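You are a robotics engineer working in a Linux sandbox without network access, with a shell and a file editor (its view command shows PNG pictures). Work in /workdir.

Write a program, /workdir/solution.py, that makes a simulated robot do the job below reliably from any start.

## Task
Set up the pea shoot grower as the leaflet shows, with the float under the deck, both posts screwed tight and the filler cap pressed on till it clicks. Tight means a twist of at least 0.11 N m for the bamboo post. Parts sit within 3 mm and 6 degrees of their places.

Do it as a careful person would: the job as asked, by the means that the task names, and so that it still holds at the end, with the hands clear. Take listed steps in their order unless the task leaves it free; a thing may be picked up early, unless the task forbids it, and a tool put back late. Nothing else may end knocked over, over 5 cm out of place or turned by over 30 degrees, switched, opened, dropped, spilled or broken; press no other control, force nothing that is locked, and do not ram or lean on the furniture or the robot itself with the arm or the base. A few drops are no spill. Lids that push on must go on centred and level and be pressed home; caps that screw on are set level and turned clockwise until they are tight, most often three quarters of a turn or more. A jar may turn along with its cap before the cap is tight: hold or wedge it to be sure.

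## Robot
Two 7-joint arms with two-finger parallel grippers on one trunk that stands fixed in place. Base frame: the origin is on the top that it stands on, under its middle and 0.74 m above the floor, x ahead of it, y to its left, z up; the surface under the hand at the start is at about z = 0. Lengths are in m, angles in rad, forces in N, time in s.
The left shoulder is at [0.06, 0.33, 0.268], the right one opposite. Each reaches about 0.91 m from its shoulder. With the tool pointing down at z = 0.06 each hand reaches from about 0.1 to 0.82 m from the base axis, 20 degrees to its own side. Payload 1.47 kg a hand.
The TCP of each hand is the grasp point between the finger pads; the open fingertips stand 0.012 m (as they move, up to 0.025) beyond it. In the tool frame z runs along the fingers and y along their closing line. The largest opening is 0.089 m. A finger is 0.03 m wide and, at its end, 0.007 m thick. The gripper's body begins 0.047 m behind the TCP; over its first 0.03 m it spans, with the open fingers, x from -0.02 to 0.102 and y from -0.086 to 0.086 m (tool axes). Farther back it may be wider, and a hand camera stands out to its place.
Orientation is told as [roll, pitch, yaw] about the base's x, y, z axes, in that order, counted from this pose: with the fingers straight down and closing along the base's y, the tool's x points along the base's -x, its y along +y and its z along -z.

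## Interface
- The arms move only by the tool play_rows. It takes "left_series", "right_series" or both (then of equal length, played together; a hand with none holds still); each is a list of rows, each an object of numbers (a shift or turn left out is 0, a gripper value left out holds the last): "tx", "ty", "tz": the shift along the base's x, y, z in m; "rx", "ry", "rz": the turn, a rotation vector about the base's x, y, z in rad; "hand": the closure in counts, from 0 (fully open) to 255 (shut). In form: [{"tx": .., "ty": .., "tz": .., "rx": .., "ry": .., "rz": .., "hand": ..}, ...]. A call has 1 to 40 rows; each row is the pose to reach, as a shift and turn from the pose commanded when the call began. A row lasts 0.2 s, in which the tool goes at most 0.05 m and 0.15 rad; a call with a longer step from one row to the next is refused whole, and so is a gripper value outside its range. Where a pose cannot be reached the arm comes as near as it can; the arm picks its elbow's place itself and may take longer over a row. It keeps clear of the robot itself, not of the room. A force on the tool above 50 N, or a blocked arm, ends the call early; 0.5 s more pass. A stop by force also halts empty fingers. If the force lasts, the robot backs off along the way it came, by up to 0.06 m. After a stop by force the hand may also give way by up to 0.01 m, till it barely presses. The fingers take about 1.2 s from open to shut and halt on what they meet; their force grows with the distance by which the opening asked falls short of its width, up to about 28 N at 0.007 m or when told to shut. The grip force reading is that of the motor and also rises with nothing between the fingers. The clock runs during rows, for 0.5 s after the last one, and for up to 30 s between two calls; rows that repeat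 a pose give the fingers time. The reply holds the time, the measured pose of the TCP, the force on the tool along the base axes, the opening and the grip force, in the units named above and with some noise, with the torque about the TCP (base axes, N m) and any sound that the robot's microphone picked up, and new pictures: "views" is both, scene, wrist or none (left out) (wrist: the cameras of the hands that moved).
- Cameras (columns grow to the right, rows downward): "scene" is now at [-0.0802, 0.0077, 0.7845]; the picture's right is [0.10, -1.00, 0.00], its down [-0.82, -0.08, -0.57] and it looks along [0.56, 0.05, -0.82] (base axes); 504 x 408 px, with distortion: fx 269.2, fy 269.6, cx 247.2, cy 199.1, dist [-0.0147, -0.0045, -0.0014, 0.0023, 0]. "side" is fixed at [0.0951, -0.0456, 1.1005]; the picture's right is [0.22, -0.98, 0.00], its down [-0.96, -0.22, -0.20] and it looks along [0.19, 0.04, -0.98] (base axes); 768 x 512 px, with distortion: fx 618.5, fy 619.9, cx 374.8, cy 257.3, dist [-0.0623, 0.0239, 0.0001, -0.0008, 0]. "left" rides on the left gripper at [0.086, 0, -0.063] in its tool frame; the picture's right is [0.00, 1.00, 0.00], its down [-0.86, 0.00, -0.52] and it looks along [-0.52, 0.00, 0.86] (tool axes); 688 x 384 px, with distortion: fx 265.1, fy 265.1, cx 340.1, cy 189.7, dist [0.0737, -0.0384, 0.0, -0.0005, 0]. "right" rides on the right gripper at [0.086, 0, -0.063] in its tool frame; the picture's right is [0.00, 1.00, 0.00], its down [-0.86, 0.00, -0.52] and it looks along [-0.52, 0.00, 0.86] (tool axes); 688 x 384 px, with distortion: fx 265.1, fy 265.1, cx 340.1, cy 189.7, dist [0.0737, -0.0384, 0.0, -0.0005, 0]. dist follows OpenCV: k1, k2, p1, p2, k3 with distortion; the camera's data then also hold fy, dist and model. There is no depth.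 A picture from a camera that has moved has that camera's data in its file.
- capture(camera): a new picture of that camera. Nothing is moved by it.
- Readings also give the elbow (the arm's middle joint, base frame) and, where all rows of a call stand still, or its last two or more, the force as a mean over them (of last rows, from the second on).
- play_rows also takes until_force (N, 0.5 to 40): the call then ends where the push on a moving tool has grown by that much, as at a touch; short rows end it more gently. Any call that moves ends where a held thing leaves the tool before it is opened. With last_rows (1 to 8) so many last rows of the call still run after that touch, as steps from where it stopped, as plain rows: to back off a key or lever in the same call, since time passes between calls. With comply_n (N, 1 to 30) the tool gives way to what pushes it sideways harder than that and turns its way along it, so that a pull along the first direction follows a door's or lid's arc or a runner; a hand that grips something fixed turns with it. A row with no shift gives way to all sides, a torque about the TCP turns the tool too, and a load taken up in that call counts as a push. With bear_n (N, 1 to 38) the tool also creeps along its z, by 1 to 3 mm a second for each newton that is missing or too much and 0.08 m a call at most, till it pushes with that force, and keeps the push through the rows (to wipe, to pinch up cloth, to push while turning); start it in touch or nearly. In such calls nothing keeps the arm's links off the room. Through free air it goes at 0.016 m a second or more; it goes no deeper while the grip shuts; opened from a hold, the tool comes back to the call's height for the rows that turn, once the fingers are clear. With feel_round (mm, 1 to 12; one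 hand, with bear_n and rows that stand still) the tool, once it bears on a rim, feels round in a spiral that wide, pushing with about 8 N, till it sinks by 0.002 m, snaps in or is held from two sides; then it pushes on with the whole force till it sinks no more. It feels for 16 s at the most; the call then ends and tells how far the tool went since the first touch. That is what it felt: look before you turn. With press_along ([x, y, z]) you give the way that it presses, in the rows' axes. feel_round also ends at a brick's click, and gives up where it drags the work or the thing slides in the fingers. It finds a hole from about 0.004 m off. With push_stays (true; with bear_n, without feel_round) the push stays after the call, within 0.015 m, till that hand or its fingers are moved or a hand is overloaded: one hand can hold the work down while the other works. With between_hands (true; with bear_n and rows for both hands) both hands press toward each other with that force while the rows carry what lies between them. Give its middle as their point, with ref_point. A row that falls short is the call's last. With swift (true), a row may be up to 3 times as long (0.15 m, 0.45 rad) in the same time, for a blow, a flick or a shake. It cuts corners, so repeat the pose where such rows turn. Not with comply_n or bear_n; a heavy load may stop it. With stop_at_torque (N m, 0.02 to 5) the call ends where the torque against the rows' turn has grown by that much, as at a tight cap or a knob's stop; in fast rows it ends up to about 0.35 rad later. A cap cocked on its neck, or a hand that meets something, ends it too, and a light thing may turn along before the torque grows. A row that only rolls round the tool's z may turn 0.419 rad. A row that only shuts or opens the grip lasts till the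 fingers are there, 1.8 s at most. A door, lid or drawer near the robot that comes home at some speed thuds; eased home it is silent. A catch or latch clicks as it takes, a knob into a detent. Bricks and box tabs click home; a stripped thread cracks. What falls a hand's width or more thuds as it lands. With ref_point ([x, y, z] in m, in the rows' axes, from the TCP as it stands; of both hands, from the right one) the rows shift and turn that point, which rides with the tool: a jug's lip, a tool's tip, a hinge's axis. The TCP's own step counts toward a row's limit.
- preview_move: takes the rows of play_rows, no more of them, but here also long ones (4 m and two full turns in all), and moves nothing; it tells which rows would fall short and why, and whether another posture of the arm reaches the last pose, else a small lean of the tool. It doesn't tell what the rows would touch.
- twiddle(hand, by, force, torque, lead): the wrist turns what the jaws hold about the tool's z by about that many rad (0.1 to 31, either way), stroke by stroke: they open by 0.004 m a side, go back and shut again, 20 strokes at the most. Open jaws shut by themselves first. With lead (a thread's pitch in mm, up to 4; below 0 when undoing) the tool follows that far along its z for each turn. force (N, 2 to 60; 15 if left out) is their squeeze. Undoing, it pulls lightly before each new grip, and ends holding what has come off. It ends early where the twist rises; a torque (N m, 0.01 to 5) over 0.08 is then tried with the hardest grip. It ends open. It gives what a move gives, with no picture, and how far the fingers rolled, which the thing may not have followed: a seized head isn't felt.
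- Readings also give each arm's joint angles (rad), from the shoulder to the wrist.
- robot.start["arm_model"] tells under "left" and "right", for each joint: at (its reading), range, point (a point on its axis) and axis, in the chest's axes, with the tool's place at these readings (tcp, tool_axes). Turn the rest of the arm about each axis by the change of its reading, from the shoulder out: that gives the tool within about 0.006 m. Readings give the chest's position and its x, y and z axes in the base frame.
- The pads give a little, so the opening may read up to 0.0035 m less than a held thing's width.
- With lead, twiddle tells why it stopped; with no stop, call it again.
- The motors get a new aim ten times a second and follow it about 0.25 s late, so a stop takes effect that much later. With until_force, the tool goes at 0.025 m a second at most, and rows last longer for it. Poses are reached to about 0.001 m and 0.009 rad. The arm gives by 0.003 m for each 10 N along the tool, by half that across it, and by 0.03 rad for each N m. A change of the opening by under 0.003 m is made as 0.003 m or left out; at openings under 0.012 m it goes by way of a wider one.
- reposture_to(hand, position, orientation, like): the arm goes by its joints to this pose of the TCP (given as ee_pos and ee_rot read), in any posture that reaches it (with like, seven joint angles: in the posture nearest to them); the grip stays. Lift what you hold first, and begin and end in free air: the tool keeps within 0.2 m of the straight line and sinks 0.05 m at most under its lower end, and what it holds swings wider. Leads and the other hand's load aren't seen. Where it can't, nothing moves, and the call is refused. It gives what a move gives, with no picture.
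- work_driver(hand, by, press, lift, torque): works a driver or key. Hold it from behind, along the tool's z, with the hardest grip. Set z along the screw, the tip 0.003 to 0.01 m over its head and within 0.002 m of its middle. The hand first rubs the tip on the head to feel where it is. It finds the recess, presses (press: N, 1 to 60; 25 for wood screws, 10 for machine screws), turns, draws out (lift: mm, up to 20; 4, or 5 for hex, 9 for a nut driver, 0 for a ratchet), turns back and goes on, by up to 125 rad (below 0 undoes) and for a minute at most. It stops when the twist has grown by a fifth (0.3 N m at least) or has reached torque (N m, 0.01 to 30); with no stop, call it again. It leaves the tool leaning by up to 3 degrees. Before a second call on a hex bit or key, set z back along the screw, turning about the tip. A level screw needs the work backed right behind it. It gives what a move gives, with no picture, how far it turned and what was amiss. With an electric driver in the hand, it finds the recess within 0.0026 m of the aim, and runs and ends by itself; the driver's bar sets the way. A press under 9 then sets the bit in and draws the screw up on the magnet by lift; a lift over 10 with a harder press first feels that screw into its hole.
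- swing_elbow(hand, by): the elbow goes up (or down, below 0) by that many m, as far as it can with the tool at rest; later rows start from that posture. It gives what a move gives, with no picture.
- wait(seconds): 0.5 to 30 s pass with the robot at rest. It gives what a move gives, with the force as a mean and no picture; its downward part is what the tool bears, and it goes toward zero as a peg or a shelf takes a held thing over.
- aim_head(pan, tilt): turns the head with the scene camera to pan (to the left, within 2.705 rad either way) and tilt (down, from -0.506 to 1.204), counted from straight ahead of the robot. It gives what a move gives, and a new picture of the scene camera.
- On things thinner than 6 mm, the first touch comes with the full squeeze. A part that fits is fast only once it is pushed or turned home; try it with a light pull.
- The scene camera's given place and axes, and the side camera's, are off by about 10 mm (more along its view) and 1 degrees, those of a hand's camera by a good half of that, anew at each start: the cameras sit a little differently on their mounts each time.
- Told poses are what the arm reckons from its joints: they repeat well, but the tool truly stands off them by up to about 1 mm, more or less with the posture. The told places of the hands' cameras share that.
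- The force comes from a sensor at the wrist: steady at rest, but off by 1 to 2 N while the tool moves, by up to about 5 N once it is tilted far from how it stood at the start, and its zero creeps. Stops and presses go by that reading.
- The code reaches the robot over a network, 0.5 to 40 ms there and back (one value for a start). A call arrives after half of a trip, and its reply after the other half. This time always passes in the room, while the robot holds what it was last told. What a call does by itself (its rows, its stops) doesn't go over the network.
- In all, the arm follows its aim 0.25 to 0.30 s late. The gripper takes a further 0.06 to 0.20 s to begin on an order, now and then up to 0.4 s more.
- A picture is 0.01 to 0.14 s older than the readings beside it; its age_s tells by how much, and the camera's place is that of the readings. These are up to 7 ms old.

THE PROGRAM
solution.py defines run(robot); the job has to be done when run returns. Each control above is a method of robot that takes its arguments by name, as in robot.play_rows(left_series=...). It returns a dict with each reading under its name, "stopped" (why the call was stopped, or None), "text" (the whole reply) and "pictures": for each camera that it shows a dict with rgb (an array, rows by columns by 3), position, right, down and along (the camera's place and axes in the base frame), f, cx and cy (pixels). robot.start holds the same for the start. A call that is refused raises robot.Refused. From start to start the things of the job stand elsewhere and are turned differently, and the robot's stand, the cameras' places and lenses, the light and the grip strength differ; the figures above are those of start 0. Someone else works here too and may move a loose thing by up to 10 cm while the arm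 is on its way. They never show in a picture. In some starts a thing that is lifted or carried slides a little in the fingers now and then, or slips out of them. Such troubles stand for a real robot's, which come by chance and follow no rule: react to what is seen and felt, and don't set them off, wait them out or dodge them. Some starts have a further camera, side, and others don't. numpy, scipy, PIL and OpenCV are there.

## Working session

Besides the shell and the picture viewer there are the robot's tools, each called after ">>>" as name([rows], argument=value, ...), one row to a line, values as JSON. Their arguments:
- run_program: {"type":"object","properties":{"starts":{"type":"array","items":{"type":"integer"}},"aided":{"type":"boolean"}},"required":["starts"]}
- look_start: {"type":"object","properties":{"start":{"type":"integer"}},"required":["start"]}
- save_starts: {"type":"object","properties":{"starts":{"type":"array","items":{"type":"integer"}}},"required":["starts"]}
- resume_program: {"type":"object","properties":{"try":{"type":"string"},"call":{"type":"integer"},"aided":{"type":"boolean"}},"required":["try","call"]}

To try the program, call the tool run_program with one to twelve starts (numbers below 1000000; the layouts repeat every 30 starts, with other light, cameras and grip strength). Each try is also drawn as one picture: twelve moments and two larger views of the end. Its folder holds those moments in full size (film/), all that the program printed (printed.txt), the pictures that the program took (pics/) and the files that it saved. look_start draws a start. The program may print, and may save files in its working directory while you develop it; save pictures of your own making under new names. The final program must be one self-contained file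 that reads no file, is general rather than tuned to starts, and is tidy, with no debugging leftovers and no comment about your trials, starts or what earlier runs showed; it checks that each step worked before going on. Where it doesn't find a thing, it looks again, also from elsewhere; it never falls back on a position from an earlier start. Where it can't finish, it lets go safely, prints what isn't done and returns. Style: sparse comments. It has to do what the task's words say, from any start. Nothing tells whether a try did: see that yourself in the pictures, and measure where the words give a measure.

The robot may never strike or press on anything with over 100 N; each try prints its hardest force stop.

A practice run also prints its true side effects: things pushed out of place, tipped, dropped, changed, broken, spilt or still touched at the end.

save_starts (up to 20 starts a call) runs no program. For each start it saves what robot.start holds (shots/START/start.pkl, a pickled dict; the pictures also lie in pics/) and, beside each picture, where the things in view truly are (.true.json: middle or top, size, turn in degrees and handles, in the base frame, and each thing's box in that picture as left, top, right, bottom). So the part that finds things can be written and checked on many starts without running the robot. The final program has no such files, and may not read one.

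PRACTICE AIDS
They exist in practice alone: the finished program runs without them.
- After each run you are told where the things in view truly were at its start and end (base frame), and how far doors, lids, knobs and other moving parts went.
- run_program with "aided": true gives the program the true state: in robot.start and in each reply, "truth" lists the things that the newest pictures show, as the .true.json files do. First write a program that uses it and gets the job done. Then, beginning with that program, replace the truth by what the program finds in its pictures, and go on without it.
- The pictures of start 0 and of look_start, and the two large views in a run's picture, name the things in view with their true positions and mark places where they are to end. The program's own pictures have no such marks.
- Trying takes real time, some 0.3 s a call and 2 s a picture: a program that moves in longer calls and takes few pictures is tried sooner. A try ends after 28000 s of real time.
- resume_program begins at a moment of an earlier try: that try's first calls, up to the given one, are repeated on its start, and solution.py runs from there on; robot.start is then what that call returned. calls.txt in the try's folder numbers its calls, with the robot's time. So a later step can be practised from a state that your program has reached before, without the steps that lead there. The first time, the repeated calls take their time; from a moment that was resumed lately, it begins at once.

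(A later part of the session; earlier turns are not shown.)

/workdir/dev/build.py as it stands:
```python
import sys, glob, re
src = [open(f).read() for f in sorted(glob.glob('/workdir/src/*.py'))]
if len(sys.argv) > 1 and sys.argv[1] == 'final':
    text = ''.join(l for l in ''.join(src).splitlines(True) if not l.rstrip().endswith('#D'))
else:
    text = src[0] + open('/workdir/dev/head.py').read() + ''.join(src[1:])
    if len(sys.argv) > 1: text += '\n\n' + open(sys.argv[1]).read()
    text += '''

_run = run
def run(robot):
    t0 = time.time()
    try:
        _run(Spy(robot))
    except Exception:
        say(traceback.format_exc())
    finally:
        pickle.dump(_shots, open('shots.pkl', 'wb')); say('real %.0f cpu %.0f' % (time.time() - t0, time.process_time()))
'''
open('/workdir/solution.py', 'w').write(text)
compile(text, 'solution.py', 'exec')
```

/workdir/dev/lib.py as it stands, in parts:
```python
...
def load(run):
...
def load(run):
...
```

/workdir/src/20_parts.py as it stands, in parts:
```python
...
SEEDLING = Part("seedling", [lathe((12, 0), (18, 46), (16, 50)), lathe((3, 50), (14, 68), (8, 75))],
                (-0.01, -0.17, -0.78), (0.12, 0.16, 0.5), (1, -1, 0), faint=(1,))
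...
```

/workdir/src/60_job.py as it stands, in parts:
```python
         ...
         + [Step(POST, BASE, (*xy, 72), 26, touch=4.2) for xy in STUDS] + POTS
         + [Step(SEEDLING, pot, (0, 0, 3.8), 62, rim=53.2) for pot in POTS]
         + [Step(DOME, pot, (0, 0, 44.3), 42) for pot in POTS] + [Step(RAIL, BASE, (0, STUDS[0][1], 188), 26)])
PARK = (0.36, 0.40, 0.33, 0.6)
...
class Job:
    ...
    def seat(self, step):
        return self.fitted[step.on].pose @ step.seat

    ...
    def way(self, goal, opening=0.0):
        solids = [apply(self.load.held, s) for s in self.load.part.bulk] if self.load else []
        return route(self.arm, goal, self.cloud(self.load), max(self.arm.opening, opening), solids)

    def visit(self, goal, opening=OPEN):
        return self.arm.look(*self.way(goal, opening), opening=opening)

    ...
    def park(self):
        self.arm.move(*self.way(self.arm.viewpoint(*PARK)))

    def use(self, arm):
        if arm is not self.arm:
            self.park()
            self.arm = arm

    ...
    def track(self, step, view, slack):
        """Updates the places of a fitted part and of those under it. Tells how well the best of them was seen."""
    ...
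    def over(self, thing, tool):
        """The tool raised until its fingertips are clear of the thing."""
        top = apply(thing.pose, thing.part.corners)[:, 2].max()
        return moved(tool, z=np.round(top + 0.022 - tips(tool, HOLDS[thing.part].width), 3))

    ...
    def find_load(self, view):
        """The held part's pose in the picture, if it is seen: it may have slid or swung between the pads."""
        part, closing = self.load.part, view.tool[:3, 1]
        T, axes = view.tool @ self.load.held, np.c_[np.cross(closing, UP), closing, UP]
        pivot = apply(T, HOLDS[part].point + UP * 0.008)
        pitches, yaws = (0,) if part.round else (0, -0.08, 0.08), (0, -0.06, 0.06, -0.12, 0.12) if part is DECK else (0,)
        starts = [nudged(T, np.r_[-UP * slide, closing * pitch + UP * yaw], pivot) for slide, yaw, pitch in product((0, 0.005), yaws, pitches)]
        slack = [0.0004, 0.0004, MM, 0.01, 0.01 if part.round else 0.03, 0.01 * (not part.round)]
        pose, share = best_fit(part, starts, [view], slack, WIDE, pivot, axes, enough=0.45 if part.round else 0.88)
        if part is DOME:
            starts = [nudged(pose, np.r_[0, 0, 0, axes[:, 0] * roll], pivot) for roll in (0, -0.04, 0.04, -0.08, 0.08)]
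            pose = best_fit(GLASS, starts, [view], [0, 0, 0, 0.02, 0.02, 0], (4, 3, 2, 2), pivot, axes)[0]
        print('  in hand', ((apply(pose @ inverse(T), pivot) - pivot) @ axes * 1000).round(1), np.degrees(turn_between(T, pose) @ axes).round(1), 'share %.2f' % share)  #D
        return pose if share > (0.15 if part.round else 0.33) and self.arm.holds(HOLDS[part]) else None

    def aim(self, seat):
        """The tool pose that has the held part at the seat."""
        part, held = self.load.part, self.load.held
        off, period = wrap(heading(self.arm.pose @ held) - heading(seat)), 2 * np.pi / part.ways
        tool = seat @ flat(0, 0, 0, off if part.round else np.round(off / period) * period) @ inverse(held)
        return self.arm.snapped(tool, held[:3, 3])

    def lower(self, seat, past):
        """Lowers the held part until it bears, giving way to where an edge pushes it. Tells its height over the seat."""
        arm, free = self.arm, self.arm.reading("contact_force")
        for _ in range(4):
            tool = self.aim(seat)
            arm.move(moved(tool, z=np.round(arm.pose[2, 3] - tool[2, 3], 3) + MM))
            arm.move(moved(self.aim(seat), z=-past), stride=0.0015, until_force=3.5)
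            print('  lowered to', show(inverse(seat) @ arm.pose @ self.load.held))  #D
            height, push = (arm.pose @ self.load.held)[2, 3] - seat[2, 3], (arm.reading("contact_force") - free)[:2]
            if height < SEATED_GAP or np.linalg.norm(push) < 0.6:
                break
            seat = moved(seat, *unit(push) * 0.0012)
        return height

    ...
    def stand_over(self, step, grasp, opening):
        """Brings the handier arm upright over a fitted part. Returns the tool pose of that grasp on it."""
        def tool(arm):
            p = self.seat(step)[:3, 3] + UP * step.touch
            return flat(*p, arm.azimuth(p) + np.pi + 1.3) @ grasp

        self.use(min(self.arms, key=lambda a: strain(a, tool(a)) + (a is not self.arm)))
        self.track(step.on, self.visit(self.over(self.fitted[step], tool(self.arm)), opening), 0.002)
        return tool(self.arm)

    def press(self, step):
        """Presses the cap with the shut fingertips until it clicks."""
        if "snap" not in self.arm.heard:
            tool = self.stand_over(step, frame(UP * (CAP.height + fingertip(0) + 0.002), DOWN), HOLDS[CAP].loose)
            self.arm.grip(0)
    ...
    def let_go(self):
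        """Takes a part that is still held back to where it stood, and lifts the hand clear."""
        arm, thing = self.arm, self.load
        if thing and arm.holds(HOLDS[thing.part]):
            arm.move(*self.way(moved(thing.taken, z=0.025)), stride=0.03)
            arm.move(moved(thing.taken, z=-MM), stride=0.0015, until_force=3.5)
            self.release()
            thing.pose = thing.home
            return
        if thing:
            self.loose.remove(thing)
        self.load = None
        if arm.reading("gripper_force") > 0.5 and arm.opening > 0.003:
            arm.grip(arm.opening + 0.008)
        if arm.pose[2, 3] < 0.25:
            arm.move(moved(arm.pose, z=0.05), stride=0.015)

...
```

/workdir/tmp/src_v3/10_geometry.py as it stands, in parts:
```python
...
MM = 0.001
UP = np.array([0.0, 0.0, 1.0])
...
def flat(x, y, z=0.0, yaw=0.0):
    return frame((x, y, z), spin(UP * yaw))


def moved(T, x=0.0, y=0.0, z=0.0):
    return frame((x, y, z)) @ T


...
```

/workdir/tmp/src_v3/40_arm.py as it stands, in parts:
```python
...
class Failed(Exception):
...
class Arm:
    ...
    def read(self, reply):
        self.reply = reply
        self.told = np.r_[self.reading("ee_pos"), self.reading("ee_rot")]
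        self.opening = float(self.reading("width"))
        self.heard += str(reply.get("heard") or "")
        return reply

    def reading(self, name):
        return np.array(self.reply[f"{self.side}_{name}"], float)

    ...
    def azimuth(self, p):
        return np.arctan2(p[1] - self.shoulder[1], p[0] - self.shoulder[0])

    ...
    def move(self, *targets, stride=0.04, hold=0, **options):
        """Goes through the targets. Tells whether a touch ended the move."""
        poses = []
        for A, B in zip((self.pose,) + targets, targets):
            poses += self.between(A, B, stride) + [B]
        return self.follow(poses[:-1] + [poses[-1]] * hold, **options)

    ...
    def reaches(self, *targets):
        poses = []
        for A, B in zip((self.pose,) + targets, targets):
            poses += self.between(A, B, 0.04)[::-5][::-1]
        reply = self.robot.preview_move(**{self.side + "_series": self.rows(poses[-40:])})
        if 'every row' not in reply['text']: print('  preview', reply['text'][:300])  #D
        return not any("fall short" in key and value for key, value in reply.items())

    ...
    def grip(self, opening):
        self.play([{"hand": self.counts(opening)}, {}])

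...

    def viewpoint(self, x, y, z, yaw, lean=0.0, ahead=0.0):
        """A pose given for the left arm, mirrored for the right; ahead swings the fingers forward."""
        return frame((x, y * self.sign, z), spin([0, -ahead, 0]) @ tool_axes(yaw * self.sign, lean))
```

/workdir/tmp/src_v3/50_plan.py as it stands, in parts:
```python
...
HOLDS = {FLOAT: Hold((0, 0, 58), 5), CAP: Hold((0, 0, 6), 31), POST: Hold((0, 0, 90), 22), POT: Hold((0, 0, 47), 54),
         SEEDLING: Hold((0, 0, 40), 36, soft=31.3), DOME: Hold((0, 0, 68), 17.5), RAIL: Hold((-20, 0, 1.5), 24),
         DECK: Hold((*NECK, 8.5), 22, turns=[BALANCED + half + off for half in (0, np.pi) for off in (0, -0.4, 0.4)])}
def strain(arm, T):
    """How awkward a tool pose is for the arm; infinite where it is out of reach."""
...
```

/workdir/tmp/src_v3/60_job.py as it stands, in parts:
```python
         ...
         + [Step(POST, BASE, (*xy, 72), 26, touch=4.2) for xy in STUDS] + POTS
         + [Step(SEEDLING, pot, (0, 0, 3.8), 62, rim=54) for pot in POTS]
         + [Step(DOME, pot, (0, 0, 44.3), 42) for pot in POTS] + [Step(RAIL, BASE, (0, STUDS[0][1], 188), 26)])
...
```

```bash
cd /workdir; python3 - <<'E'
p='src/60_job.py'; s=open(p).read()
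def rep(a,b):
    global s
    assert s.count(a)==1,(s.count(a),a); s=s.replace(a,b)
rep("62, rim=53.2)","62, rim=54)")
rep("share > (0.15 if part.round else 0.33) and","share > (0.2 if part is SEEDLING else 0.33) and")
rep('''    def lower(self, seat, past):''','''    def ease_down(self, tool):
        """Lowers the held part until it bears. A soft part goes without the stop by force, which can tighten the grip."""
        self.arm.move(tool, stride=0.0015, **({} if HOLDS[self.load.part].soft else {"until_force": 3.5}))

    def lower(self, seat, past):''')
rep("arm.move(moved(self.aim(seat), z=-past), stride=0.0015, until_force=3.5)","self.ease_down(moved(self.aim(seat), z=-past))")
rep("arm.move(moved(thing.taken, z=-MM), stride=0.0015, until_force=3.5)","self.ease_down(moved(thing.taken, z=-MM))")
rep('''        self.arm.move(*self.way(self.arm.viewpoint(*PARK)))
''','''        self.arm.move(*self.way(self.arm.viewpoint(*PARK)))
        self.arm.raise_elbow()
''')
rep('''        def tool(arm):
            p = self.seat(step)[:3, 3] + UP * step.touch
            return flat(*p, arm.azimuth(p) + np.pi + 1.3) @ grasp

        self.use(min(self.arms, key=lambda a: strain(a, tool(a)) + (a is not self.arm)))
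        self.track(step.on, self.visit(self.over(self.fitted[step], tool(self.arm)), opening), 0.002)
        return tool(self.arm)
''','''        def tool(arm):
            p = self.seat(step)[:3, 3] + UP * step.touch
            return flat(*p, arm.azimuth(p) + np.pi + 1.3) @ grasp

        for arm in sorted(self.arms, key=lambda a: strain(a, tool(a)) + (a is not self.arm)):
            self.use(arm)
            above = self.over(self.fitted[step], tool(arm))
            if arm.reaches(*self.way(above), tool(arm)):
                self.track(step.on, self.visit(above, opening), 0.002)
                return tool(arm)
        raise Failed("it is out of reach")
''')
open(p,'w').write(s)
p='src/40_arm.py'; s=open(p).read()
rep('''    def viewpoint(self''','''    def raise_elbow(self):
        """Takes an elbow that has drifted sideways out of the other arm's way."""
        if abs(self.reading("joint angles")[2]) > 0.3:
            self.read(self.robot.swing_elbow(hand=self.side, by=0.2))

    def viewpoint(self''')
open(p,'w').write(s)
E
grep -h -E "\[0.3(59|60|61)[0-9]*, -?0.(39|40)[0-9]*, 0.3(29|30|31)" runs/029*/log.txt | sed -E 's/.*(left|right)_series.*j (\[[^]]*\]).*/\1 \2/' | sort | awk 'NR%4==0'; python3 dev/build.py; grep -n -A12 "left the tool" runs/029_start106/log.txt | grep -E "cand post" | head -3;  grep -A14 "left the tool" runs/029_start106/log.txt | grep post | tail -3; grep "close look" runs/029_start106/log.txt | sed -n 4,6p
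```

```text
left [ 0.2 -0.6 -0.3  2.3 -0.2  1.5 -2.6]
left [ 0.2 -0.6 -0.3  2.3 -0.2  1.5 -2.6]
left [ 0.3 -0.6 -0.4  2.3 -0.2  1.5 -2.5]
left [ 0.4 -0.7 -0.4  2.3 -0.3  1.5 -2.5]
left [ 0.6 -0.8 -0.6  2.3 -0.4  1.6 -2.3]
left [ 1.  -1.  -0.7  2.2 -0.6  1.7 -2.1]
right [ 0.7 -0.8 -0.6  2.2 -0.4  1.6 -2.3]
right [ 1.  -0.9 -0.7  2.2 -0.6  1.7 -2.1]
right [ 1.4 -1.3 -0.8  2.2 -0.8  2.  -1.8]
right [ 2.4  0.6 -2.8  2.3  0.2  1.5 -3. ]
right [ 2.5  0.6 -2.8  2.3  0.2  1.5 -3. ]
217-    cand post [233.8 372.0 4.6 | yaw 0.0 tilt 0.00,0.00] share 1.00 colour 0.46
218-    cand post [230.2 307.4 4.4 | yaw 0.0 tilt 0.00,0.00] share 1.00 colour 0.46
    cand post [233.8 372.0 4.6 | yaw 0.0 tilt 0.00,0.00] share 1.00 colour 0.46
    cand post [230.2 307.4 4.4 | yaw 0.0 tilt 0.00,0.00] share 1.00 colour 0.46
    post [230.2 307.4 4.4 | yaw 0.0 tilt 0.00,0.00] 
  close look [229.3 306.7 4.1 | yaw 0.0 tilt 0.00,0.00] share 0.99 colour 0.45 moved 0.7
  close look [229.4 306.6 4.5 | yaw 0.0 tilt 0.00,0.00] share 0.97 colour 0.40 moved 1.1
  close look [233.3 371.7 4.7 | yaw 0.0 tilt 0.00,0.00] share 0.98 colour 0.50 moved 0.6
```

```bash
cd /workdir; sed -i 's/if abs(self.reading("joint angles")\[2\]) > 0.3:/if abs(np.sin(self.reading("joint angles")[2])) > 0.4:/' src/40_arm.py; python3 dev/build.py; grep -n "np.sin(self.reading" solution.py; cp -r src tmp/src_v4
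```

```text
691:        if abs(np.sin(self.reading("joint angles")[2])) > 0.4:
```

>>> run_program(starts=[139,112,113,114,115,116,117,118,119,120,127,128])

```text
start 139: the program ran to its end; ended at 740 s after 244 calls; force stops 0; side effects: none; picture: runs/030_start139/film.png
truly, at the start (base frame, m): grower trough middle [0.307, 0.172, 0.043], turned -3.0 degrees; water float middle [0.199, 0.412, 0.045], turned -93.0 degrees; pot deck middle [0.4, 0.435, 0.031], turned -93.0 degrees; plant pot middle [0.292, -0.096, 0.032], turned -86.0 degrees; seedling middle [0.188, -0.102, 0.041], turned -86.0 degrees; seedling dome middle [0.397, -0.089, 0.043], turned -86.0 degrees; plant pot middle [0.322, -0.165, 0.032], turned 84.0 degrees; seedling middle [0.193, -0.187, 0.041], turned -86.0 degrees; seedling dome middle [0.402, -0.174, 0.043], turned -86.0 degrees; plant pot middle [0.303, -0.266, 0.032], turned -86.0 degrees; seedling middle [0.198, -0.272, 0.041], turned -86.0 degrees; seedling dome middle [0.408, -0.259, 0.043], turned -86.0 degrees; bamboo rail middle [0.296, 0.441, 0.018], turned -93.0 degrees; filler cap middle [0.195, 0.352, 0.012], turned -93.0 degrees; bamboo post middle [0.206, 0.542, 0.07], turned -93.0 degrees; bamboo post middle [0.203, 0.477, 0.07], turned -93.0 degrees
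truly, at the end (base frame, m): grower trough middle [0.307, 0.172, 0.043], turned -3.0 degrees; water float middle [0.345, 0.123, 0.049], turned -66.0 degrees; pot deck middle [0.306, 0.157, 0.075], turned -3.0 degrees; plant pot middle [0.23, 0.174, 0.053], turned 151.0 degrees; seedling middle [0.231, 0.175, 0.066], turned -136.0 degrees; seedling dome middle [0.23, 0.174, 0.108], turned -119.0 degrees; plant pot middle [0.307, 0.171, 0.053], turned 127.0 degrees; seedling middle [0.307, 0.172, 0.066], turned -104.0 degrees; seedling dome middle [0.307, 0.171, 0.108], turned -44.0 degrees; plant pot middle [0.384, 0.167, 0.053], turned -91.0 degrees; seedling middle [0.382, 0.167, 0.066], turned -136.0 degrees; seedling dome middle [0.384, 0.168, 0.108], turned -134.0 degrees; bamboo rail middle [0.311, 0.23, 0.193], turned 177.0 degrees; filler cap middle [0.266, 0.127, 0.084], turned -117.0 degrees; bamboo post middle [0.41, 0.224, 0.138], turned -169.0 degrees; bamboo post middle [0.21, 0.234, 0.138], turned -171.0 degrees
t161 filler cap: it is no longer where it was seen
real 756 cpu 29

start 112: the program ran to its end; ended at 676 s after 221 calls; force stops 0; side effects: none; picture: runs/030_start112/film.png
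truly, at the start (base frame, m): grower trough middle [0.364, -0.064, 0.043], turned -166.0 degrees; water float middle [0.248, 0.193, 0.045], turned -93.0 degrees; pot deck middle [0.45, 0.218, 0.031], turned -93.0 degrees; plant pot middle [0.343, -0.295, 0.032], turned -88.0 degrees; seedling middle [0.238, -0.299, 0.041], turned -88.0 degrees; seedling dome middle [0.448, -0.291, 0.043], turned -88.0 degrees; plant pot middle [0.347, -0.38, 0.032], turned -88.0 degrees; seedling middle [0.242, -0.384, 0.041], turned -88.0 degrees; seedling dome middle [0.451, -0.376, 0.043], turned -88.0 degrees; plant pot middle [0.35, -0.465, 0.032], turned -88.0 degrees; seedling middle [0.245, -0.469, 0.041], turned -88.0 degrees; seedling dome middle [0.455, -0.461, 0.043], turned -88.0 degrees; bamboo rail middle [0.345, 0.223, 0.018], turned -93.0 degrees; filler cap middle [0.245, 0.133, 0.012], turned -93.0 degrees; bamboo post middle [0.255, 0.323, 0.07], turned -93.0 degrees; bamboo post middle [0.252, 0.258, 0.07], turned -93.0 degrees
truly, at the end (base frame, m): grower trough middle [0.364, -0.065, 0.043], turned -166.0 degrees; water float middle [0.314, -0.029, 0.049], turned -19.0 degrees; pot deck middle [0.36, -0.052, 0.075], turned -166.0 degrees; plant pot middle [0.439, -0.045, 0.053], turned -59.0 degrees; seedling middle [0.439, -0.044, 0.066], turned -26.0 degrees; seedling dome middle [0.439, -0.045, 0.108], turned -44.0 degrees; plant pot middle [0.362, -0.065, 0.053], turned -29.0 degrees; seedling middle [0.36, -0.066, 0.066], turned 3.0 degrees; seedling dome middle [0.362, -0.065, 0.108], turned -44.0 degrees; plant pot middle [0.287, -0.085, 0.053], turned 16.0 degrees; seedling middle [0.286, -0.086, 0.066], turned 1.0 degrees; seedling dome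 middle [0.288, -0.084, 0.108], turned -29.0 degrees; bamboo rail middle [0.378, -0.121, 0.193], turned -166.0 degrees; filler cap middle [0.39, -0.012, 0.084], turned -95.0 degrees; bamboo post middle [0.281, -0.145, 0.138], turned -152.0 degrees; bamboo post middle [0.475, -0.096, 0.138], turned -123.0 degrees
real 688 cpu 24

start 113: the program ran to its end; ended at 697 s after 227 calls; force stops 0; side effects: none; picture: runs/030_start113/film.png
truly, at the start (base frame, m): grower trough middle [0.341, 0.008, 0.043], turned -158.0 degrees; water float middle [0.249, 0.311, 0.045], turned -94.0 degrees; pot deck middle [0.451, 0.331, 0.031], turned -95.0 degrees; plant pot middle [0.352, -0.203, 0.032], turned -98.0 degrees; seedling middle [0.248, -0.188, 0.041], turned -98.0 degrees; seedling dome middle [0.456, -0.218, 0.043], turned -98.0 degrees; plant pot middle [0.34, -0.287, 0.032], turned -98.0 degrees; seedling middle [0.236, -0.272, 0.041], turned -98.0 degrees; seedling dome middle [0.444, -0.302, 0.043], turned -98.0 degrees; plant pot middle [0.328, -0.371, 0.032], turned -98.0 degrees; seedling middle [0.224, -0.356, 0.041], turned -98.0 degrees; seedling dome middle [0.432, -0.386, 0.043], turned -98.0 degrees; bamboo rail middle [0.346, 0.339, 0.018], turned -94.0 degrees; filler cap middle [0.244, 0.252, 0.012], turned -94.0 degrees; bamboo post middle [0.259, 0.441, 0.07], turned -94.0 degrees; bamboo post middle [0.254, 0.376, 0.07], turned -94.0 degrees
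truly, at the end (base frame, m): grower trough middle [0.341, 0.008, 0.043], turned -158.0 degrees; water float middle [0.288, 0.037, 0.049], turned 167.0 degrees; pot deck middle [0.335, 0.022, 0.075], turned -159.0 degrees; plant pot middle [0.413, 0.037, 0.053], turned -63.0 degrees; seedling middle [0.412, 0.036, 0.066], turned 10.0 degrees; seedling dome middle [0.413, 0.037, 0.108], turned -62.0 degrees; plant pot middle [0.341, 0.009, 0.053], turned -47.0 degrees; seedling middle [0.339, 0.01, 0.066], turned -46.0 degrees; seedling dome middle [0.34, 0.009, 0.108], turned -47.0 degrees; plant pot middle [0.268, -0.02, 0.053], turned -31.0 degrees; seedling middle [0.266, -0.021, 0.066], turned -30.0 degrees; seedling dome middle [0.269, -0.02, 0.108], turned -32.0 degrees; bamboo rail middle [0.362, -0.045, 0.193], turned -158.0 degrees; filler cap middle [0.36, 0.065, 0.084], turned -118.0 degrees; bamboo post middle [0.269, -0.081, 0.138], turned 175.0 degrees; bamboo post middle [0.455, -0.008, 0.138], turned -142.0 degrees
t451 pot: it is no longer where it was seen
real 728 cpu 25

start 114: the program ran to its end; ended at 752 s after 225 calls; force stops 0; side effects: none; picture: runs/030_start114/film.png
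truly, at the start (base frame, m): grower trough middle [0.277, 0.05, 0.043], turned 172.0 degrees; water float middle [0.194, 0.286, 0.045], turned -90.0 degrees; pot deck middle [0.394, 0.321, 0.031], turned -90.0 degrees; plant pot middle [0.311, -0.214, 0.032], turned -92.0 degrees; seedling middle [0.206, -0.21, 0.041], turned -92.0 degrees; seedling dome middle [0.416, -0.218, 0.043], turned -92.0 degrees; plant pot middle [0.308, -0.299, 0.032], turned -92.0 degrees; seedling middle [0.203, -0.295, 0.041], turned -92.0 degrees; seedling dome middle [0.413, -0.303, 0.043], turned -92.0 degrees; plant pot middle [0.305, -0.384, 0.032], turned -92.0 degrees; seedling middle [0.2, -0.38, 0.041], turned -92.0 degrees; seedling dome middle [0.409, -0.388, 0.043], turned -92.0 degrees; bamboo rail middle [0.289, 0.32, 0.018], turned -90.0 degrees; filler cap middle [0.194, 0.226, 0.012], turned -90.0 degrees; bamboo post middle [0.194, 0.416, 0.07], turned -90.0 degrees; bamboo post middle [0.194, 0.351, 0.07], turned -90.0 degrees
truly, at the end (base frame, m): grower trough middle [0.277, 0.049, 0.043], turned 172.0 degrees; water float middle [0.245, 0.101, 0.049], turned -144.0 degrees; pot deck middle [0.28, 0.063, 0.075], turned 171.0 degrees; plant pot middle [0.356, 0.038, 0.053], turned -55.0 degrees; seedling middle [0.355, 0.038, 0.066], turned -69.0 degrees; seedling dome middle [0.416, -0.218, 0.043], turned -92.0 degrees; plant pot middle [0.278, 0.05, 0.053], turned -40.0 degrees; seedling middle [0.278, 0.051, 0.066], turned -39.0 degrees; seedling dome middle [0.413, -0.303, 0.043], turned -92.0 degrees; plant pot middle [0.2, 0.06, 0.053], turned -11.0 degrees; seedling middle [0.2, -0.38, 0.041], turned -92.0 degrees; seedling dome middle [0.409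, -0.388, 0.043], turned -92.0 degrees; bamboo rail middle [0.289, 0.32, 0.018], turned -90.0 degrees; filler cap middle [0.323, 0.088, 0.084], turned -114.0 degrees; bamboo post middle [0.17, 0.007, 0.138], turned 175.0 degrees; bamboo post middle [0.368, -0.022, 0.138], turned -142.0 degrees
t380 pot: it is no longer where it was seen
t503 seedling: it is not among the parts seen
t547 seedling: it is not among the parts seen
t582 seedling: it was not found
t624 seedling: it was not found
t666 seedling: it was not found
t706 seedling: it was not found
t746 seedling: it was not found
Stopped: gave up on the seedling. Not done: 5
real 783 cpu 81

start 115: the program ran to its end; ended at 666 s after 221 calls; force stops 0; side effects: none; picture: runs/030_start115/film.png
truly, at the start (base frame, m): grower trough middle [0.333, 0.031, 0.043], turned -89.0 degrees; water float middle [0.241, 0.325, 0.045], turned -93.0 degrees; pot deck middle [0.442, 0.351, 0.031], turned -93.0 degrees; plant pot middle [0.337, -0.206, 0.032], turned -85.0 degrees; seedling middle [0.233, -0.215, 0.041], turned -85.0 degrees; seedling dome middle [0.442, -0.197, 0.043], turned -85.0 degrees; plant pot middle [0.344, -0.291, 0.032], turned -85.0 degrees; seedling middle [0.24, -0.3, 0.041], turned -85.0 degrees; seedling dome middle [0.449, -0.282, 0.043], turned -85.0 degrees; plant pot middle [0.352, -0.375, 0.032], turned -85.0 degrees; seedling middle [0.247, -0.384, 0.041], turned -85.0 degrees; seedling dome middle [0.456, -0.367, 0.043], turned -85.0 degrees; bamboo rail middle [0.338, 0.356, 0.018], turned -93.0 degrees; filler cap middle [0.238, 0.265, 0.012], turned -93.0 degrees; bamboo post middle [0.247, 0.455, 0.07], turned -93.0 degrees; bamboo post middle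 [0.244, 0.39, 0.07], turned -93.0 degrees
truly, at the end (base frame, m): grower trough middle [0.333, 0.031, 0.043], turned -89.0 degrees; water float middle [0.287, -0.009, 0.049], turned -137.0 degrees; pot deck middle [0.318, 0.03, 0.075], turned -89.0 degrees; plant pot middle [0.332, 0.109, 0.053], turned -39.0 degrees; seedling middle [0.333, 0.109, 0.066], turned -11.0 degrees; seedling dome middle [0.333, 0.109, 0.108], turned 20.0 degrees; plant pot middle [0.333, 0.03, 0.053], turned -47.0 degrees; seedling middle [0.332, 0.031, 0.066], turned 91.0 degrees; seedling dome middle [0.332, 0.03, 0.108], turned -40.0 degrees; plant pot middle [0.333, -0.047, 0.053], turned 6.0 degrees; seedling middle [0.333, -0.047, 0.066], turned 64.0 degrees; seedling dome middle [0.332, -0.047, 0.108], turned 5.0 degrees; bamboo rail middle [0.39, 0.032, 0.193], turned -90.0 degrees; filler cap middle [0.287, 0.069, 0.084], turned -124.0 degrees; bamboo post middle [0.391, -0.069, 0.138], turned -176.0 degrees; bamboo post middle [0.389, 0.131, 0.138], turned -129.0 degrees
real 680 cpu 24

start 116: the program ran to its end; ended at 651 s after 222 calls; force stops 0; side effects: none; picture: runs/030_start116/film.png
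truly, at the start (base frame, m): grower trough middle [0.321, -0.104, 0.043], turned 2.0 degrees; water float middle [0.236, 0.202, 0.045], turned -89.0 degrees; pot deck middle [0.435, 0.24, 0.031], turned -89.0 degrees; plant pot middle [0.333, -0.304, 0.032], turned -84.0 degrees; seedling middle [0.229, -0.315, 0.041], turned -84.0 degrees; seedling dome middle [0.438, -0.293, 0.043], turned -84.0 degrees; plant pot middle [0.327, -0.38, 0.032], turned -64.0 degrees; seedling middle [0.238, -0.4, 0.041], turned -84.0 degrees; seedling dome middle [0.447, -0.378, 0.043], turned -84.0 degrees; plant pot middle [0.351, -0.473, 0.032], turned -84.0 degrees; seedling middle [0.247, -0.484, 0.041], turned -84.0 degrees; seedling dome middle [0.456, -0.462, 0.043], turned -84.0 degrees; bamboo rail middle [0.33, 0.238, 0.018], turned -89.0 degrees; filler cap middle [0.237, 0.142, 0.012], turned -89.0 degrees; bamboo post middle [0.234, 0.332, 0.07], turned -89.0 degrees; bamboo post middle [0.235, 0.267, 0.07], turned -89.0 degrees
truly, at the end (base frame, m): grower trough middle [0.321, -0.104, 0.043], turned 2.0 degrees; water float middle [0.361, -0.149, 0.049], turned -27.0 degrees; pot deck middle [0.322, -0.119, 0.075], turned 2.0 degrees; plant pot middle [0.244, -0.108, 0.053], turned -51.0 degrees; seedling middle [0.245, -0.108, 0.066], turned -124.0 degrees; seedling dome middle [0.245, -0.108, 0.108], turned -82.0 degrees; plant pot middle [0.321, -0.105, 0.053], turned -2.0 degrees; seedling middle [0.322, -0.105, 0.066], turned -28.0 degrees; seedling dome middle [0.322, -0.104, 0.108], turned -36.0 degrees; plant pot middle [0.399, -0.101, 0.053], turned -82.0 degrees; seedling middle [0.4, -0.101, 0.066], turned -99.0 degrees; seedling dome middle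 [0.399, -0.101, 0.108], turned -97.0 degrees; bamboo rail middle [0.319, -0.048, 0.193], turned -178.0 degrees; filler cap middle [0.285, -0.152, 0.084], turned -101.0 degrees; bamboo post middle [0.419, -0.043, 0.138], turned -126.0 degrees; bamboo post middle [0.219, -0.05, 0.138], turned -125.0 degrees
real 676 cpu 22

start 117: the program ran to its end; ended at 778 s after 273 calls; force stops 0; side effects: none; picture: runs/030_start117/film.png
truly, at the start (base frame, m): grower trough middle [0.325, 0.116, 0.043], turned 13.0 degrees; water float middle [0.236, 0.374, 0.045], turned -91.0 degrees; pot deck middle [0.436, 0.406, 0.031], turned -91.0 degrees; plant pot middle [0.337, -0.142, 0.032], turned -89.0 degrees; seedling middle [0.232, -0.144, 0.041], turned -89.0 degrees; seedling dome middle [0.442, -0.139, 0.043], turned -89.0 degrees; plant pot middle [0.339, -0.227, 0.032], turned -89.0 degrees; seedling middle [0.234, -0.229, 0.041], turned -89.0 degrees; seedling dome middle [0.444, -0.224, 0.043], turned -89.0 degrees; plant pot middle [0.341, -0.312, 0.032], turned -89.0 degrees; seedling middle [0.236, -0.314, 0.041], turned -89.0 degrees; seedling dome middle [0.446, -0.309, 0.043], turned -89.0 degrees; bamboo rail middle [0.315, 0.426, 0.016], turned -110.0 degrees; filler cap middle [0.235, 0.314, 0.012], turned -91.0 degrees; bamboo post middle [0.238, 0.504, 0.07], turned -91.0 degrees; bamboo post middle [0.237, 0.439, 0.07], turned -91.0 degrees
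truly, at the end (base frame, m): grower trough middle [0.325, 0.119, 0.043], turned 11.0 degrees; water float middle [0.373, 0.08, 0.049], turned -50.0 degrees; pot deck middle [0.328, 0.104, 0.075], turned 11.0 degrees; plant pot middle [0.248, 0.104, 0.053], turned -168.0 degrees; seedling middle [0.248, 0.105, 0.066], turned -102.0 degrees; seedling dome middle [0.247, 0.104, 0.108], turned -93.0 degrees; plant pot middle [0.325, 0.117, 0.053], turned -48.0 degrees; seedling middle [0.325, 0.117, 0.066], turned -77.0 degrees; seedling dome middle [0.325, 0.117, 0.108], turned -33.0 degrees; plant pot middle [0.402, 0.133, 0.053], turned -47.0 degrees; seedling middle [0.402, 0.133, 0.066], turned -135.0 degrees; seedling dome middle [0.402, 0.133, 0.108], turned -76.0 degrees; bamboo rail middle [0.313, 0.175, 0.193], turned -169.0 degrees; filler cap middle [0.296, 0.066, 0.084], turned -140.0 degrees; bamboo post middle [0.412, 0.194, 0.138], turned -152.0 degrees; bamboo post middle [0.216, 0.156, 0.138], turned 179.0 degrees
t157 deck: it does not go onto its seat
t679 dome: its seat is not to be seen
real 808 cpu 31

start 118: the program ran to its end; ended at 728 s after 244 calls; force stops 0; side effects: none; picture: runs/030_start118/film.png
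truly, at the start (base frame, m): grower trough middle [0.345, 0.015, 0.043], turned 147.0 degrees; water float middle [0.254, 0.317, 0.045], turned -86.0 degrees; pot deck middle [0.451, 0.365, 0.031], turned -86.0 degrees; plant pot middle [0.343, -0.194, 0.032], turned -89.0 degrees; seedling middle [0.238, -0.196, 0.041], turned -89.0 degrees; seedling dome middle [0.448, -0.193, 0.043], turned -89.0 degrees; plant pot middle [0.322, -0.287, 0.032], turned 163.0 degrees; seedling middle [0.24, -0.281, 0.041], turned -89.0 degrees; seedling dome middle [0.45, -0.278, 0.043], turned -89.0 degrees; plant pot middle [0.346, -0.364, 0.032], turned -89.0 degrees; seedling middle [0.241, -0.366, 0.041], turned -89.0 degrees; seedling dome middle [0.451, -0.363, 0.043], turned -89.0 degrees; bamboo rail middle [0.346, 0.358, 0.018], turned -86.0 degrees; filler cap middle [0.257, 0.257, 0.012], turned -86.0 degrees; bamboo post middle [0.245, 0.447, 0.07], turned -86.0 degrees; bamboo post middle [0.249, 0.382, 0.07], turned -86.0 degrees
truly, at the end (base frame, m): grower trough middle [0.345, 0.014, 0.043], turned 147.0 degrees; water float middle [0.339, 0.075, 0.049], turned -75.0 degrees; pot deck middle [0.354, 0.026, 0.075], turned 147.0 degrees; plant pot middle [0.411, -0.027, 0.053], turned -153.0 degrees; seedling middle [0.411, -0.028, 0.066], turned -77.0 degrees; seedling dome middle [0.412, -0.026, 0.108], turned -63.0 degrees; plant pot middle [0.346, 0.015, 0.053], turned -156.0 degrees; seedling middle [0.347, 0.014, 0.066], turned -90.0 degrees; seedling dome middle [0.345, 0.016, 0.108], turned -68.0 degrees; plant pot middle [0.281, 0.057, 0.053], turned -17.0 degrees; seedling middle [0.279, 0.058, 0.066], turned -24.0 degrees; seedling dome middle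 [0.28, 0.057, 0.108], turned -33.0 degrees; bamboo rail middle [0.315, -0.033, 0.193], turned 147.0 degrees; filler cap middle [0.403, 0.031, 0.084], turned -104.0 degrees; bamboo post middle [0.23, 0.021, 0.138], turned -179.0 degrees; bamboo post middle [0.398, -0.088, 0.138], turned -148.0 degrees
t517 seedling: it is not in the fingers as it should be
t621 dome: it is no longer where it was seen
real 738 cpu 29

start 119: the program ran to its end; ended at 661 s after 216 calls; force stops 0; side effects: none; picture: runs/030_start119/film.png
truly, at the start (base frame, m): grower trough middle [0.347, 0.049, 0.043], turned -150.0 degrees; water float middle [0.238, 0.309, 0.045], turned -88.0 degrees; pot deck middle [0.437, 0.35, 0.031], turned -88.0 degrees; plant pot middle [0.357, -0.205, 0.032], turned -97.0 degrees; seedling middle [0.253, -0.193, 0.041], turned -97.0 degrees; seedling dome middle [0.461, -0.217, 0.043], turned -97.0 degrees; plant pot middle [0.332, -0.285, 0.032], turned 143.0 degrees; seedling middle [0.243, -0.277, 0.041], turned -97.0 degrees; seedling dome middle [0.452, -0.301, 0.043], turned -97.0 degrees; plant pot middle [0.337, -0.374, 0.032], turned -97.0 degrees; seedling middle [0.233, -0.362, 0.041], turned -97.0 degrees; seedling dome middle [0.442, -0.386, 0.043], turned -97.0 degrees; bamboo rail middle [0.332, 0.347, 0.018], turned -88.0 degrees; filler cap middle [0.24, 0.249, 0.012], turned -88.0 degrees; bamboo post middle [0.234, 0.439, 0.07], turned -88.0 degrees; bamboo post middle [0.236, 0.374, 0.07], turned -88.0 degrees
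truly, at the end (base frame, m): grower trough middle [0.347, 0.049, 0.043], turned -150.0 degrees; water float middle [0.29, 0.071, 0.049], turned 167.0 degrees; pot deck middle [0.34, 0.061, 0.075], turned -150.0 degrees; plant pot middle [0.415, 0.087, 0.053], turned -52.0 degrees; seedling middle [0.416, 0.085, 0.066], turned -81.0 degrees; seedling dome middle [0.415, 0.087, 0.108], turned -52.0 degrees; plant pot middle [0.346, 0.049, 0.053], turned -155.0 degrees; seedling middle [0.348, 0.05, 0.066], turned -36.0 degrees; seedling dome middle [0.347, 0.049, 0.108], turned -53.0 degrees; plant pot middle [0.279, 0.011, 0.053], turned -55.0 degrees; seedling middle [0.278, 0.011, 0.066], turned -19.0 degrees; seedling dome middle [0.279, 0.011, 0.108], turned -38.0 degrees; bamboo rail middle [0.376, -0.001, 0.193], turned -150.0 degrees; filler cap middle [0.358, 0.107, 0.084], turned -104.0 degrees; bamboo post middle [0.289, -0.05, 0.138], turned -177.0 degrees; bamboo post middle [0.462, 0.049, 0.138], turned -132.0 degrees
real 704 cpu 26

start 120: the program ran to its end; ended at 678 s after 221 calls; force stops 0; side effects: none; picture: runs/030_start120/film.png
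truly, at the start (base frame, m): grower trough middle [0.33, 0.02, 0.043], turned -85.0 degrees; water float middle [0.251, 0.321, 0.045], turned -84.0 degrees; pot deck middle [0.446, 0.377, 0.031], turned -84.0 degrees; plant pot middle [0.351, -0.2, 0.032], turned -87.0 degrees; seedling middle [0.246, -0.206, 0.041], turned -87.0 degrees; seedling dome middle [0.456, -0.195, 0.043], turned -87.0 degrees; plant pot middle [0.318, -0.279, 0.032], turned -31.0 degrees; seedling middle [0.251, -0.29, 0.041], turned -87.0 degrees; seedling dome middle [0.46, -0.28, 0.043], turned -87.0 degrees; plant pot middle [0.36, -0.37, 0.032], turned -87.0 degrees; seedling middle [0.255, -0.375, 0.041], turned -87.0 degrees; seedling dome middle [0.465, -0.365, 0.043], turned -87.0 degrees; bamboo rail middle [0.342, 0.366, 0.018], turned -84.0 degrees; filler cap middle [0.258, 0.262, 0.012], turned -84.0 degrees; bamboo post middle [0.238, 0.451, 0.07], turned -84.0 degrees; bamboo post middle [0.244, 0.386, 0.07], turned -84.0 degrees
truly, at the end (base frame, m): grower trough middle [0.331, 0.02, 0.043], turned -85.0 degrees; water float middle [0.288, -0.023, 0.049], turned -123.0 degrees; pot deck middle [0.316, 0.019, 0.075], turned -85.0 degrees; plant pot middle [0.323, 0.097, 0.053], turned -37.0 degrees; seedling middle [0.324, 0.095, 0.066], turned -35.0 degrees; seedling dome middle [0.324, 0.097, 0.108], turned 24.0 degrees; plant pot middle [0.331, 0.02, 0.053], turned 4.0 degrees; seedling middle [0.33, 0.02, 0.066], turned 21.0 degrees; seedling dome middle [0.331, 0.02, 0.108], turned -52.0 degrees; plant pot middle [0.337, -0.057, 0.053], turned 8.0 degrees; seedling middle [0.337, -0.056, 0.066], turned 51.0 degrees; seedling dome middle [0.338, -0.057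, 0.108], turned 8.0 degrees; bamboo rail middle [0.387, 0.025, 0.193], turned -85.0 degrees; filler cap middle [0.282, 0.054, 0.084], turned -124.0 degrees; bamboo post middle [0.397, -0.074, 0.138], turned -165.0 degrees; bamboo post middle [0.378, 0.125, 0.138], turned -135.0 degrees
real 702 cpu 24

start 127: the program ran to its end; ended at 722 s after 240 calls; force stops 0; side effects: none; picture: runs/030_start127/film.png
truly, at the start (base frame, m): grower trough middle [0.307, -0.093, 0.043], turned -22.0 degrees; water float middle [0.196, 0.232, 0.045], turned -93.0 degrees; pot deck middle [0.398, 0.256, 0.031], turned -93.0 degrees; plant pot middle [0.298, -0.294, 0.032], turned -93.0 degrees; seedling middle [0.193, -0.289, 0.041], turned -93.0 degrees; seedling dome middle [0.403, -0.3, 0.043], turned -93.0 degrees; plant pot middle [0.254, -0.367, 0.032], turned 80.0 degrees; seedling middle [0.188, -0.374, 0.041], turned -93.0 degrees; seedling dome middle [0.398, -0.385, 0.043], turned -93.0 degrees; plant pot middle [0.289, -0.464, 0.032], turned -93.0 degrees; seedling middle [0.184, -0.458, 0.041], turned -93.0 degrees; seedling dome middle [0.394, -0.47, 0.043], turned -93.0 degrees; bamboo rail middle [0.293, 0.262, 0.018], turned -93.0 degrees; filler cap middle [0.193, 0.172, 0.012], turned -93.0 degrees; bamboo post middle [0.203, 0.362, 0.07], turned -93.0 degrees; bamboo post middle [0.2, 0.297, 0.07], turned -93.0 degrees
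truly, at the end (base frame, m): grower trough middle [0.307, -0.092, 0.043], turned -22.0 degrees; water float middle [0.326, -0.15, 0.049], turned -76.0 degrees; pot deck middle [0.302, -0.107, 0.075], turned -22.0 degrees; plant pot middle [0.236, -0.066, 0.053], turned -54.0 degrees; seedling middle [0.235, -0.065, 0.066], turned -161.0 degrees; seedling dome middle [0.237, -0.064, 0.108], turned -115.0 degrees; plant pot middle [0.307, -0.092, 0.053], turned 132.0 degrees; seedling middle [0.307, -0.091, 0.066], turned -79.0 degrees; seedling dome middle [0.308, -0.092, 0.108], turned -40.0 degrees; plant pot middle [0.38, -0.124, 0.053], turned -40.0 degrees; seedling middle [0.379, -0.124, 0.066], turned -87.0 degrees; seedling dome middle [0.379, -0.123, 0.108], turned -130.0 degrees; bamboo rail middle [0.329, -0.039, 0.193], turned 158.0 degrees; filler cap middle [0.254, -0.121, 0.084], turned -116.0 degrees; bamboo post middle [0.421, -0.076, 0.138], turned -153.0 degrees; bamboo post middle [0.236, -0.001, 0.138], turned -144.0 degrees
t495 seedling: it is not in the fingers as it should be
real 741 cpu 25

start 128: the program ran to its end; ended at 674 s after 222 calls; force stops 0; side effects: grow plug broken; picture: runs/030_start128/film.png
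truly, at the start (base frame, m): grower trough middle [0.289, 0.079, 0.043], turned 147.0 degrees; water float middle [0.199, 0.344, 0.045], turned -89.0 degrees; pot deck middle [0.398, 0.381, 0.031], turned -90.0 degrees; plant pot middle [0.295, -0.135, 0.032], turned -89.0 degrees; seedling middle [0.19, -0.137, 0.041], turned -89.0 degrees; seedling dome middle [0.4, -0.134, 0.043], turned -89.0 degrees; plant pot middle [0.297, -0.22, 0.032], turned -89.0 degrees; seedling middle [0.192, -0.222, 0.041], turned -89.0 degrees; seedling dome middle [0.402, -0.219, 0.043], turned -89.0 degrees; plant pot middle [0.298, -0.305, 0.032], turned -89.0 degrees; seedling middle [0.193, -0.307, 0.041], turned -89.0 degrees; seedling dome middle [0.403, -0.304, 0.043], turned -89.0 degrees; bamboo rail middle [0.294, 0.38, 0.018], turned -89.0 degrees; filler cap middle [0.199, 0.284, 0.012], turned -89.0 degrees; bamboo post middle [0.198, 0.474, 0.07], turned -89.0 degrees; bamboo post middle [0.198, 0.409, 0.07], turned -89.0 degrees
truly, at the end (base frame, m): grower trough middle [0.289, 0.08, 0.043], turned 147.0 degrees; water float middle [0.283, 0.14, 0.049], turned -93.0 degrees; pot deck middle [0.297, 0.093, 0.075], turned 147.0 degrees; plant pot middle [0.355, 0.039, 0.053], turned -122.0 degrees; seedling middle [0.356, 0.038, 0.066], turned -91.0 degrees; seedling dome middle [0.355, 0.039, 0.108], turned -63.0 degrees; plant pot middle [0.29, 0.08, 0.053], turned -62.0 degrees; seedling middle [0.29, 0.08, 0.066], turned -78.0 degrees; seedling dome middle [0.289, 0.08, 0.108], turned -48.0 degrees; plant pot middle [0.225, 0.124, 0.053], turned -18.0 degrees; seedling middle [0.225, 0.125, 0.066], turned -32.0 degrees; seedling dome middle [0.225,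 0.124, 0.108], turned -17.0 degrees; bamboo rail middle [0.257, 0.033, 0.193], turned 147.0 degrees; filler cap middle [0.347, 0.098, 0.084], turned -122.0 degrees; bamboo post middle [0.174, 0.087, 0.138], turned 150.0 degrees; bamboo post middle [0.341, -0.023, 0.138], turned -159.0 degrees
real 726 cpu 24
```

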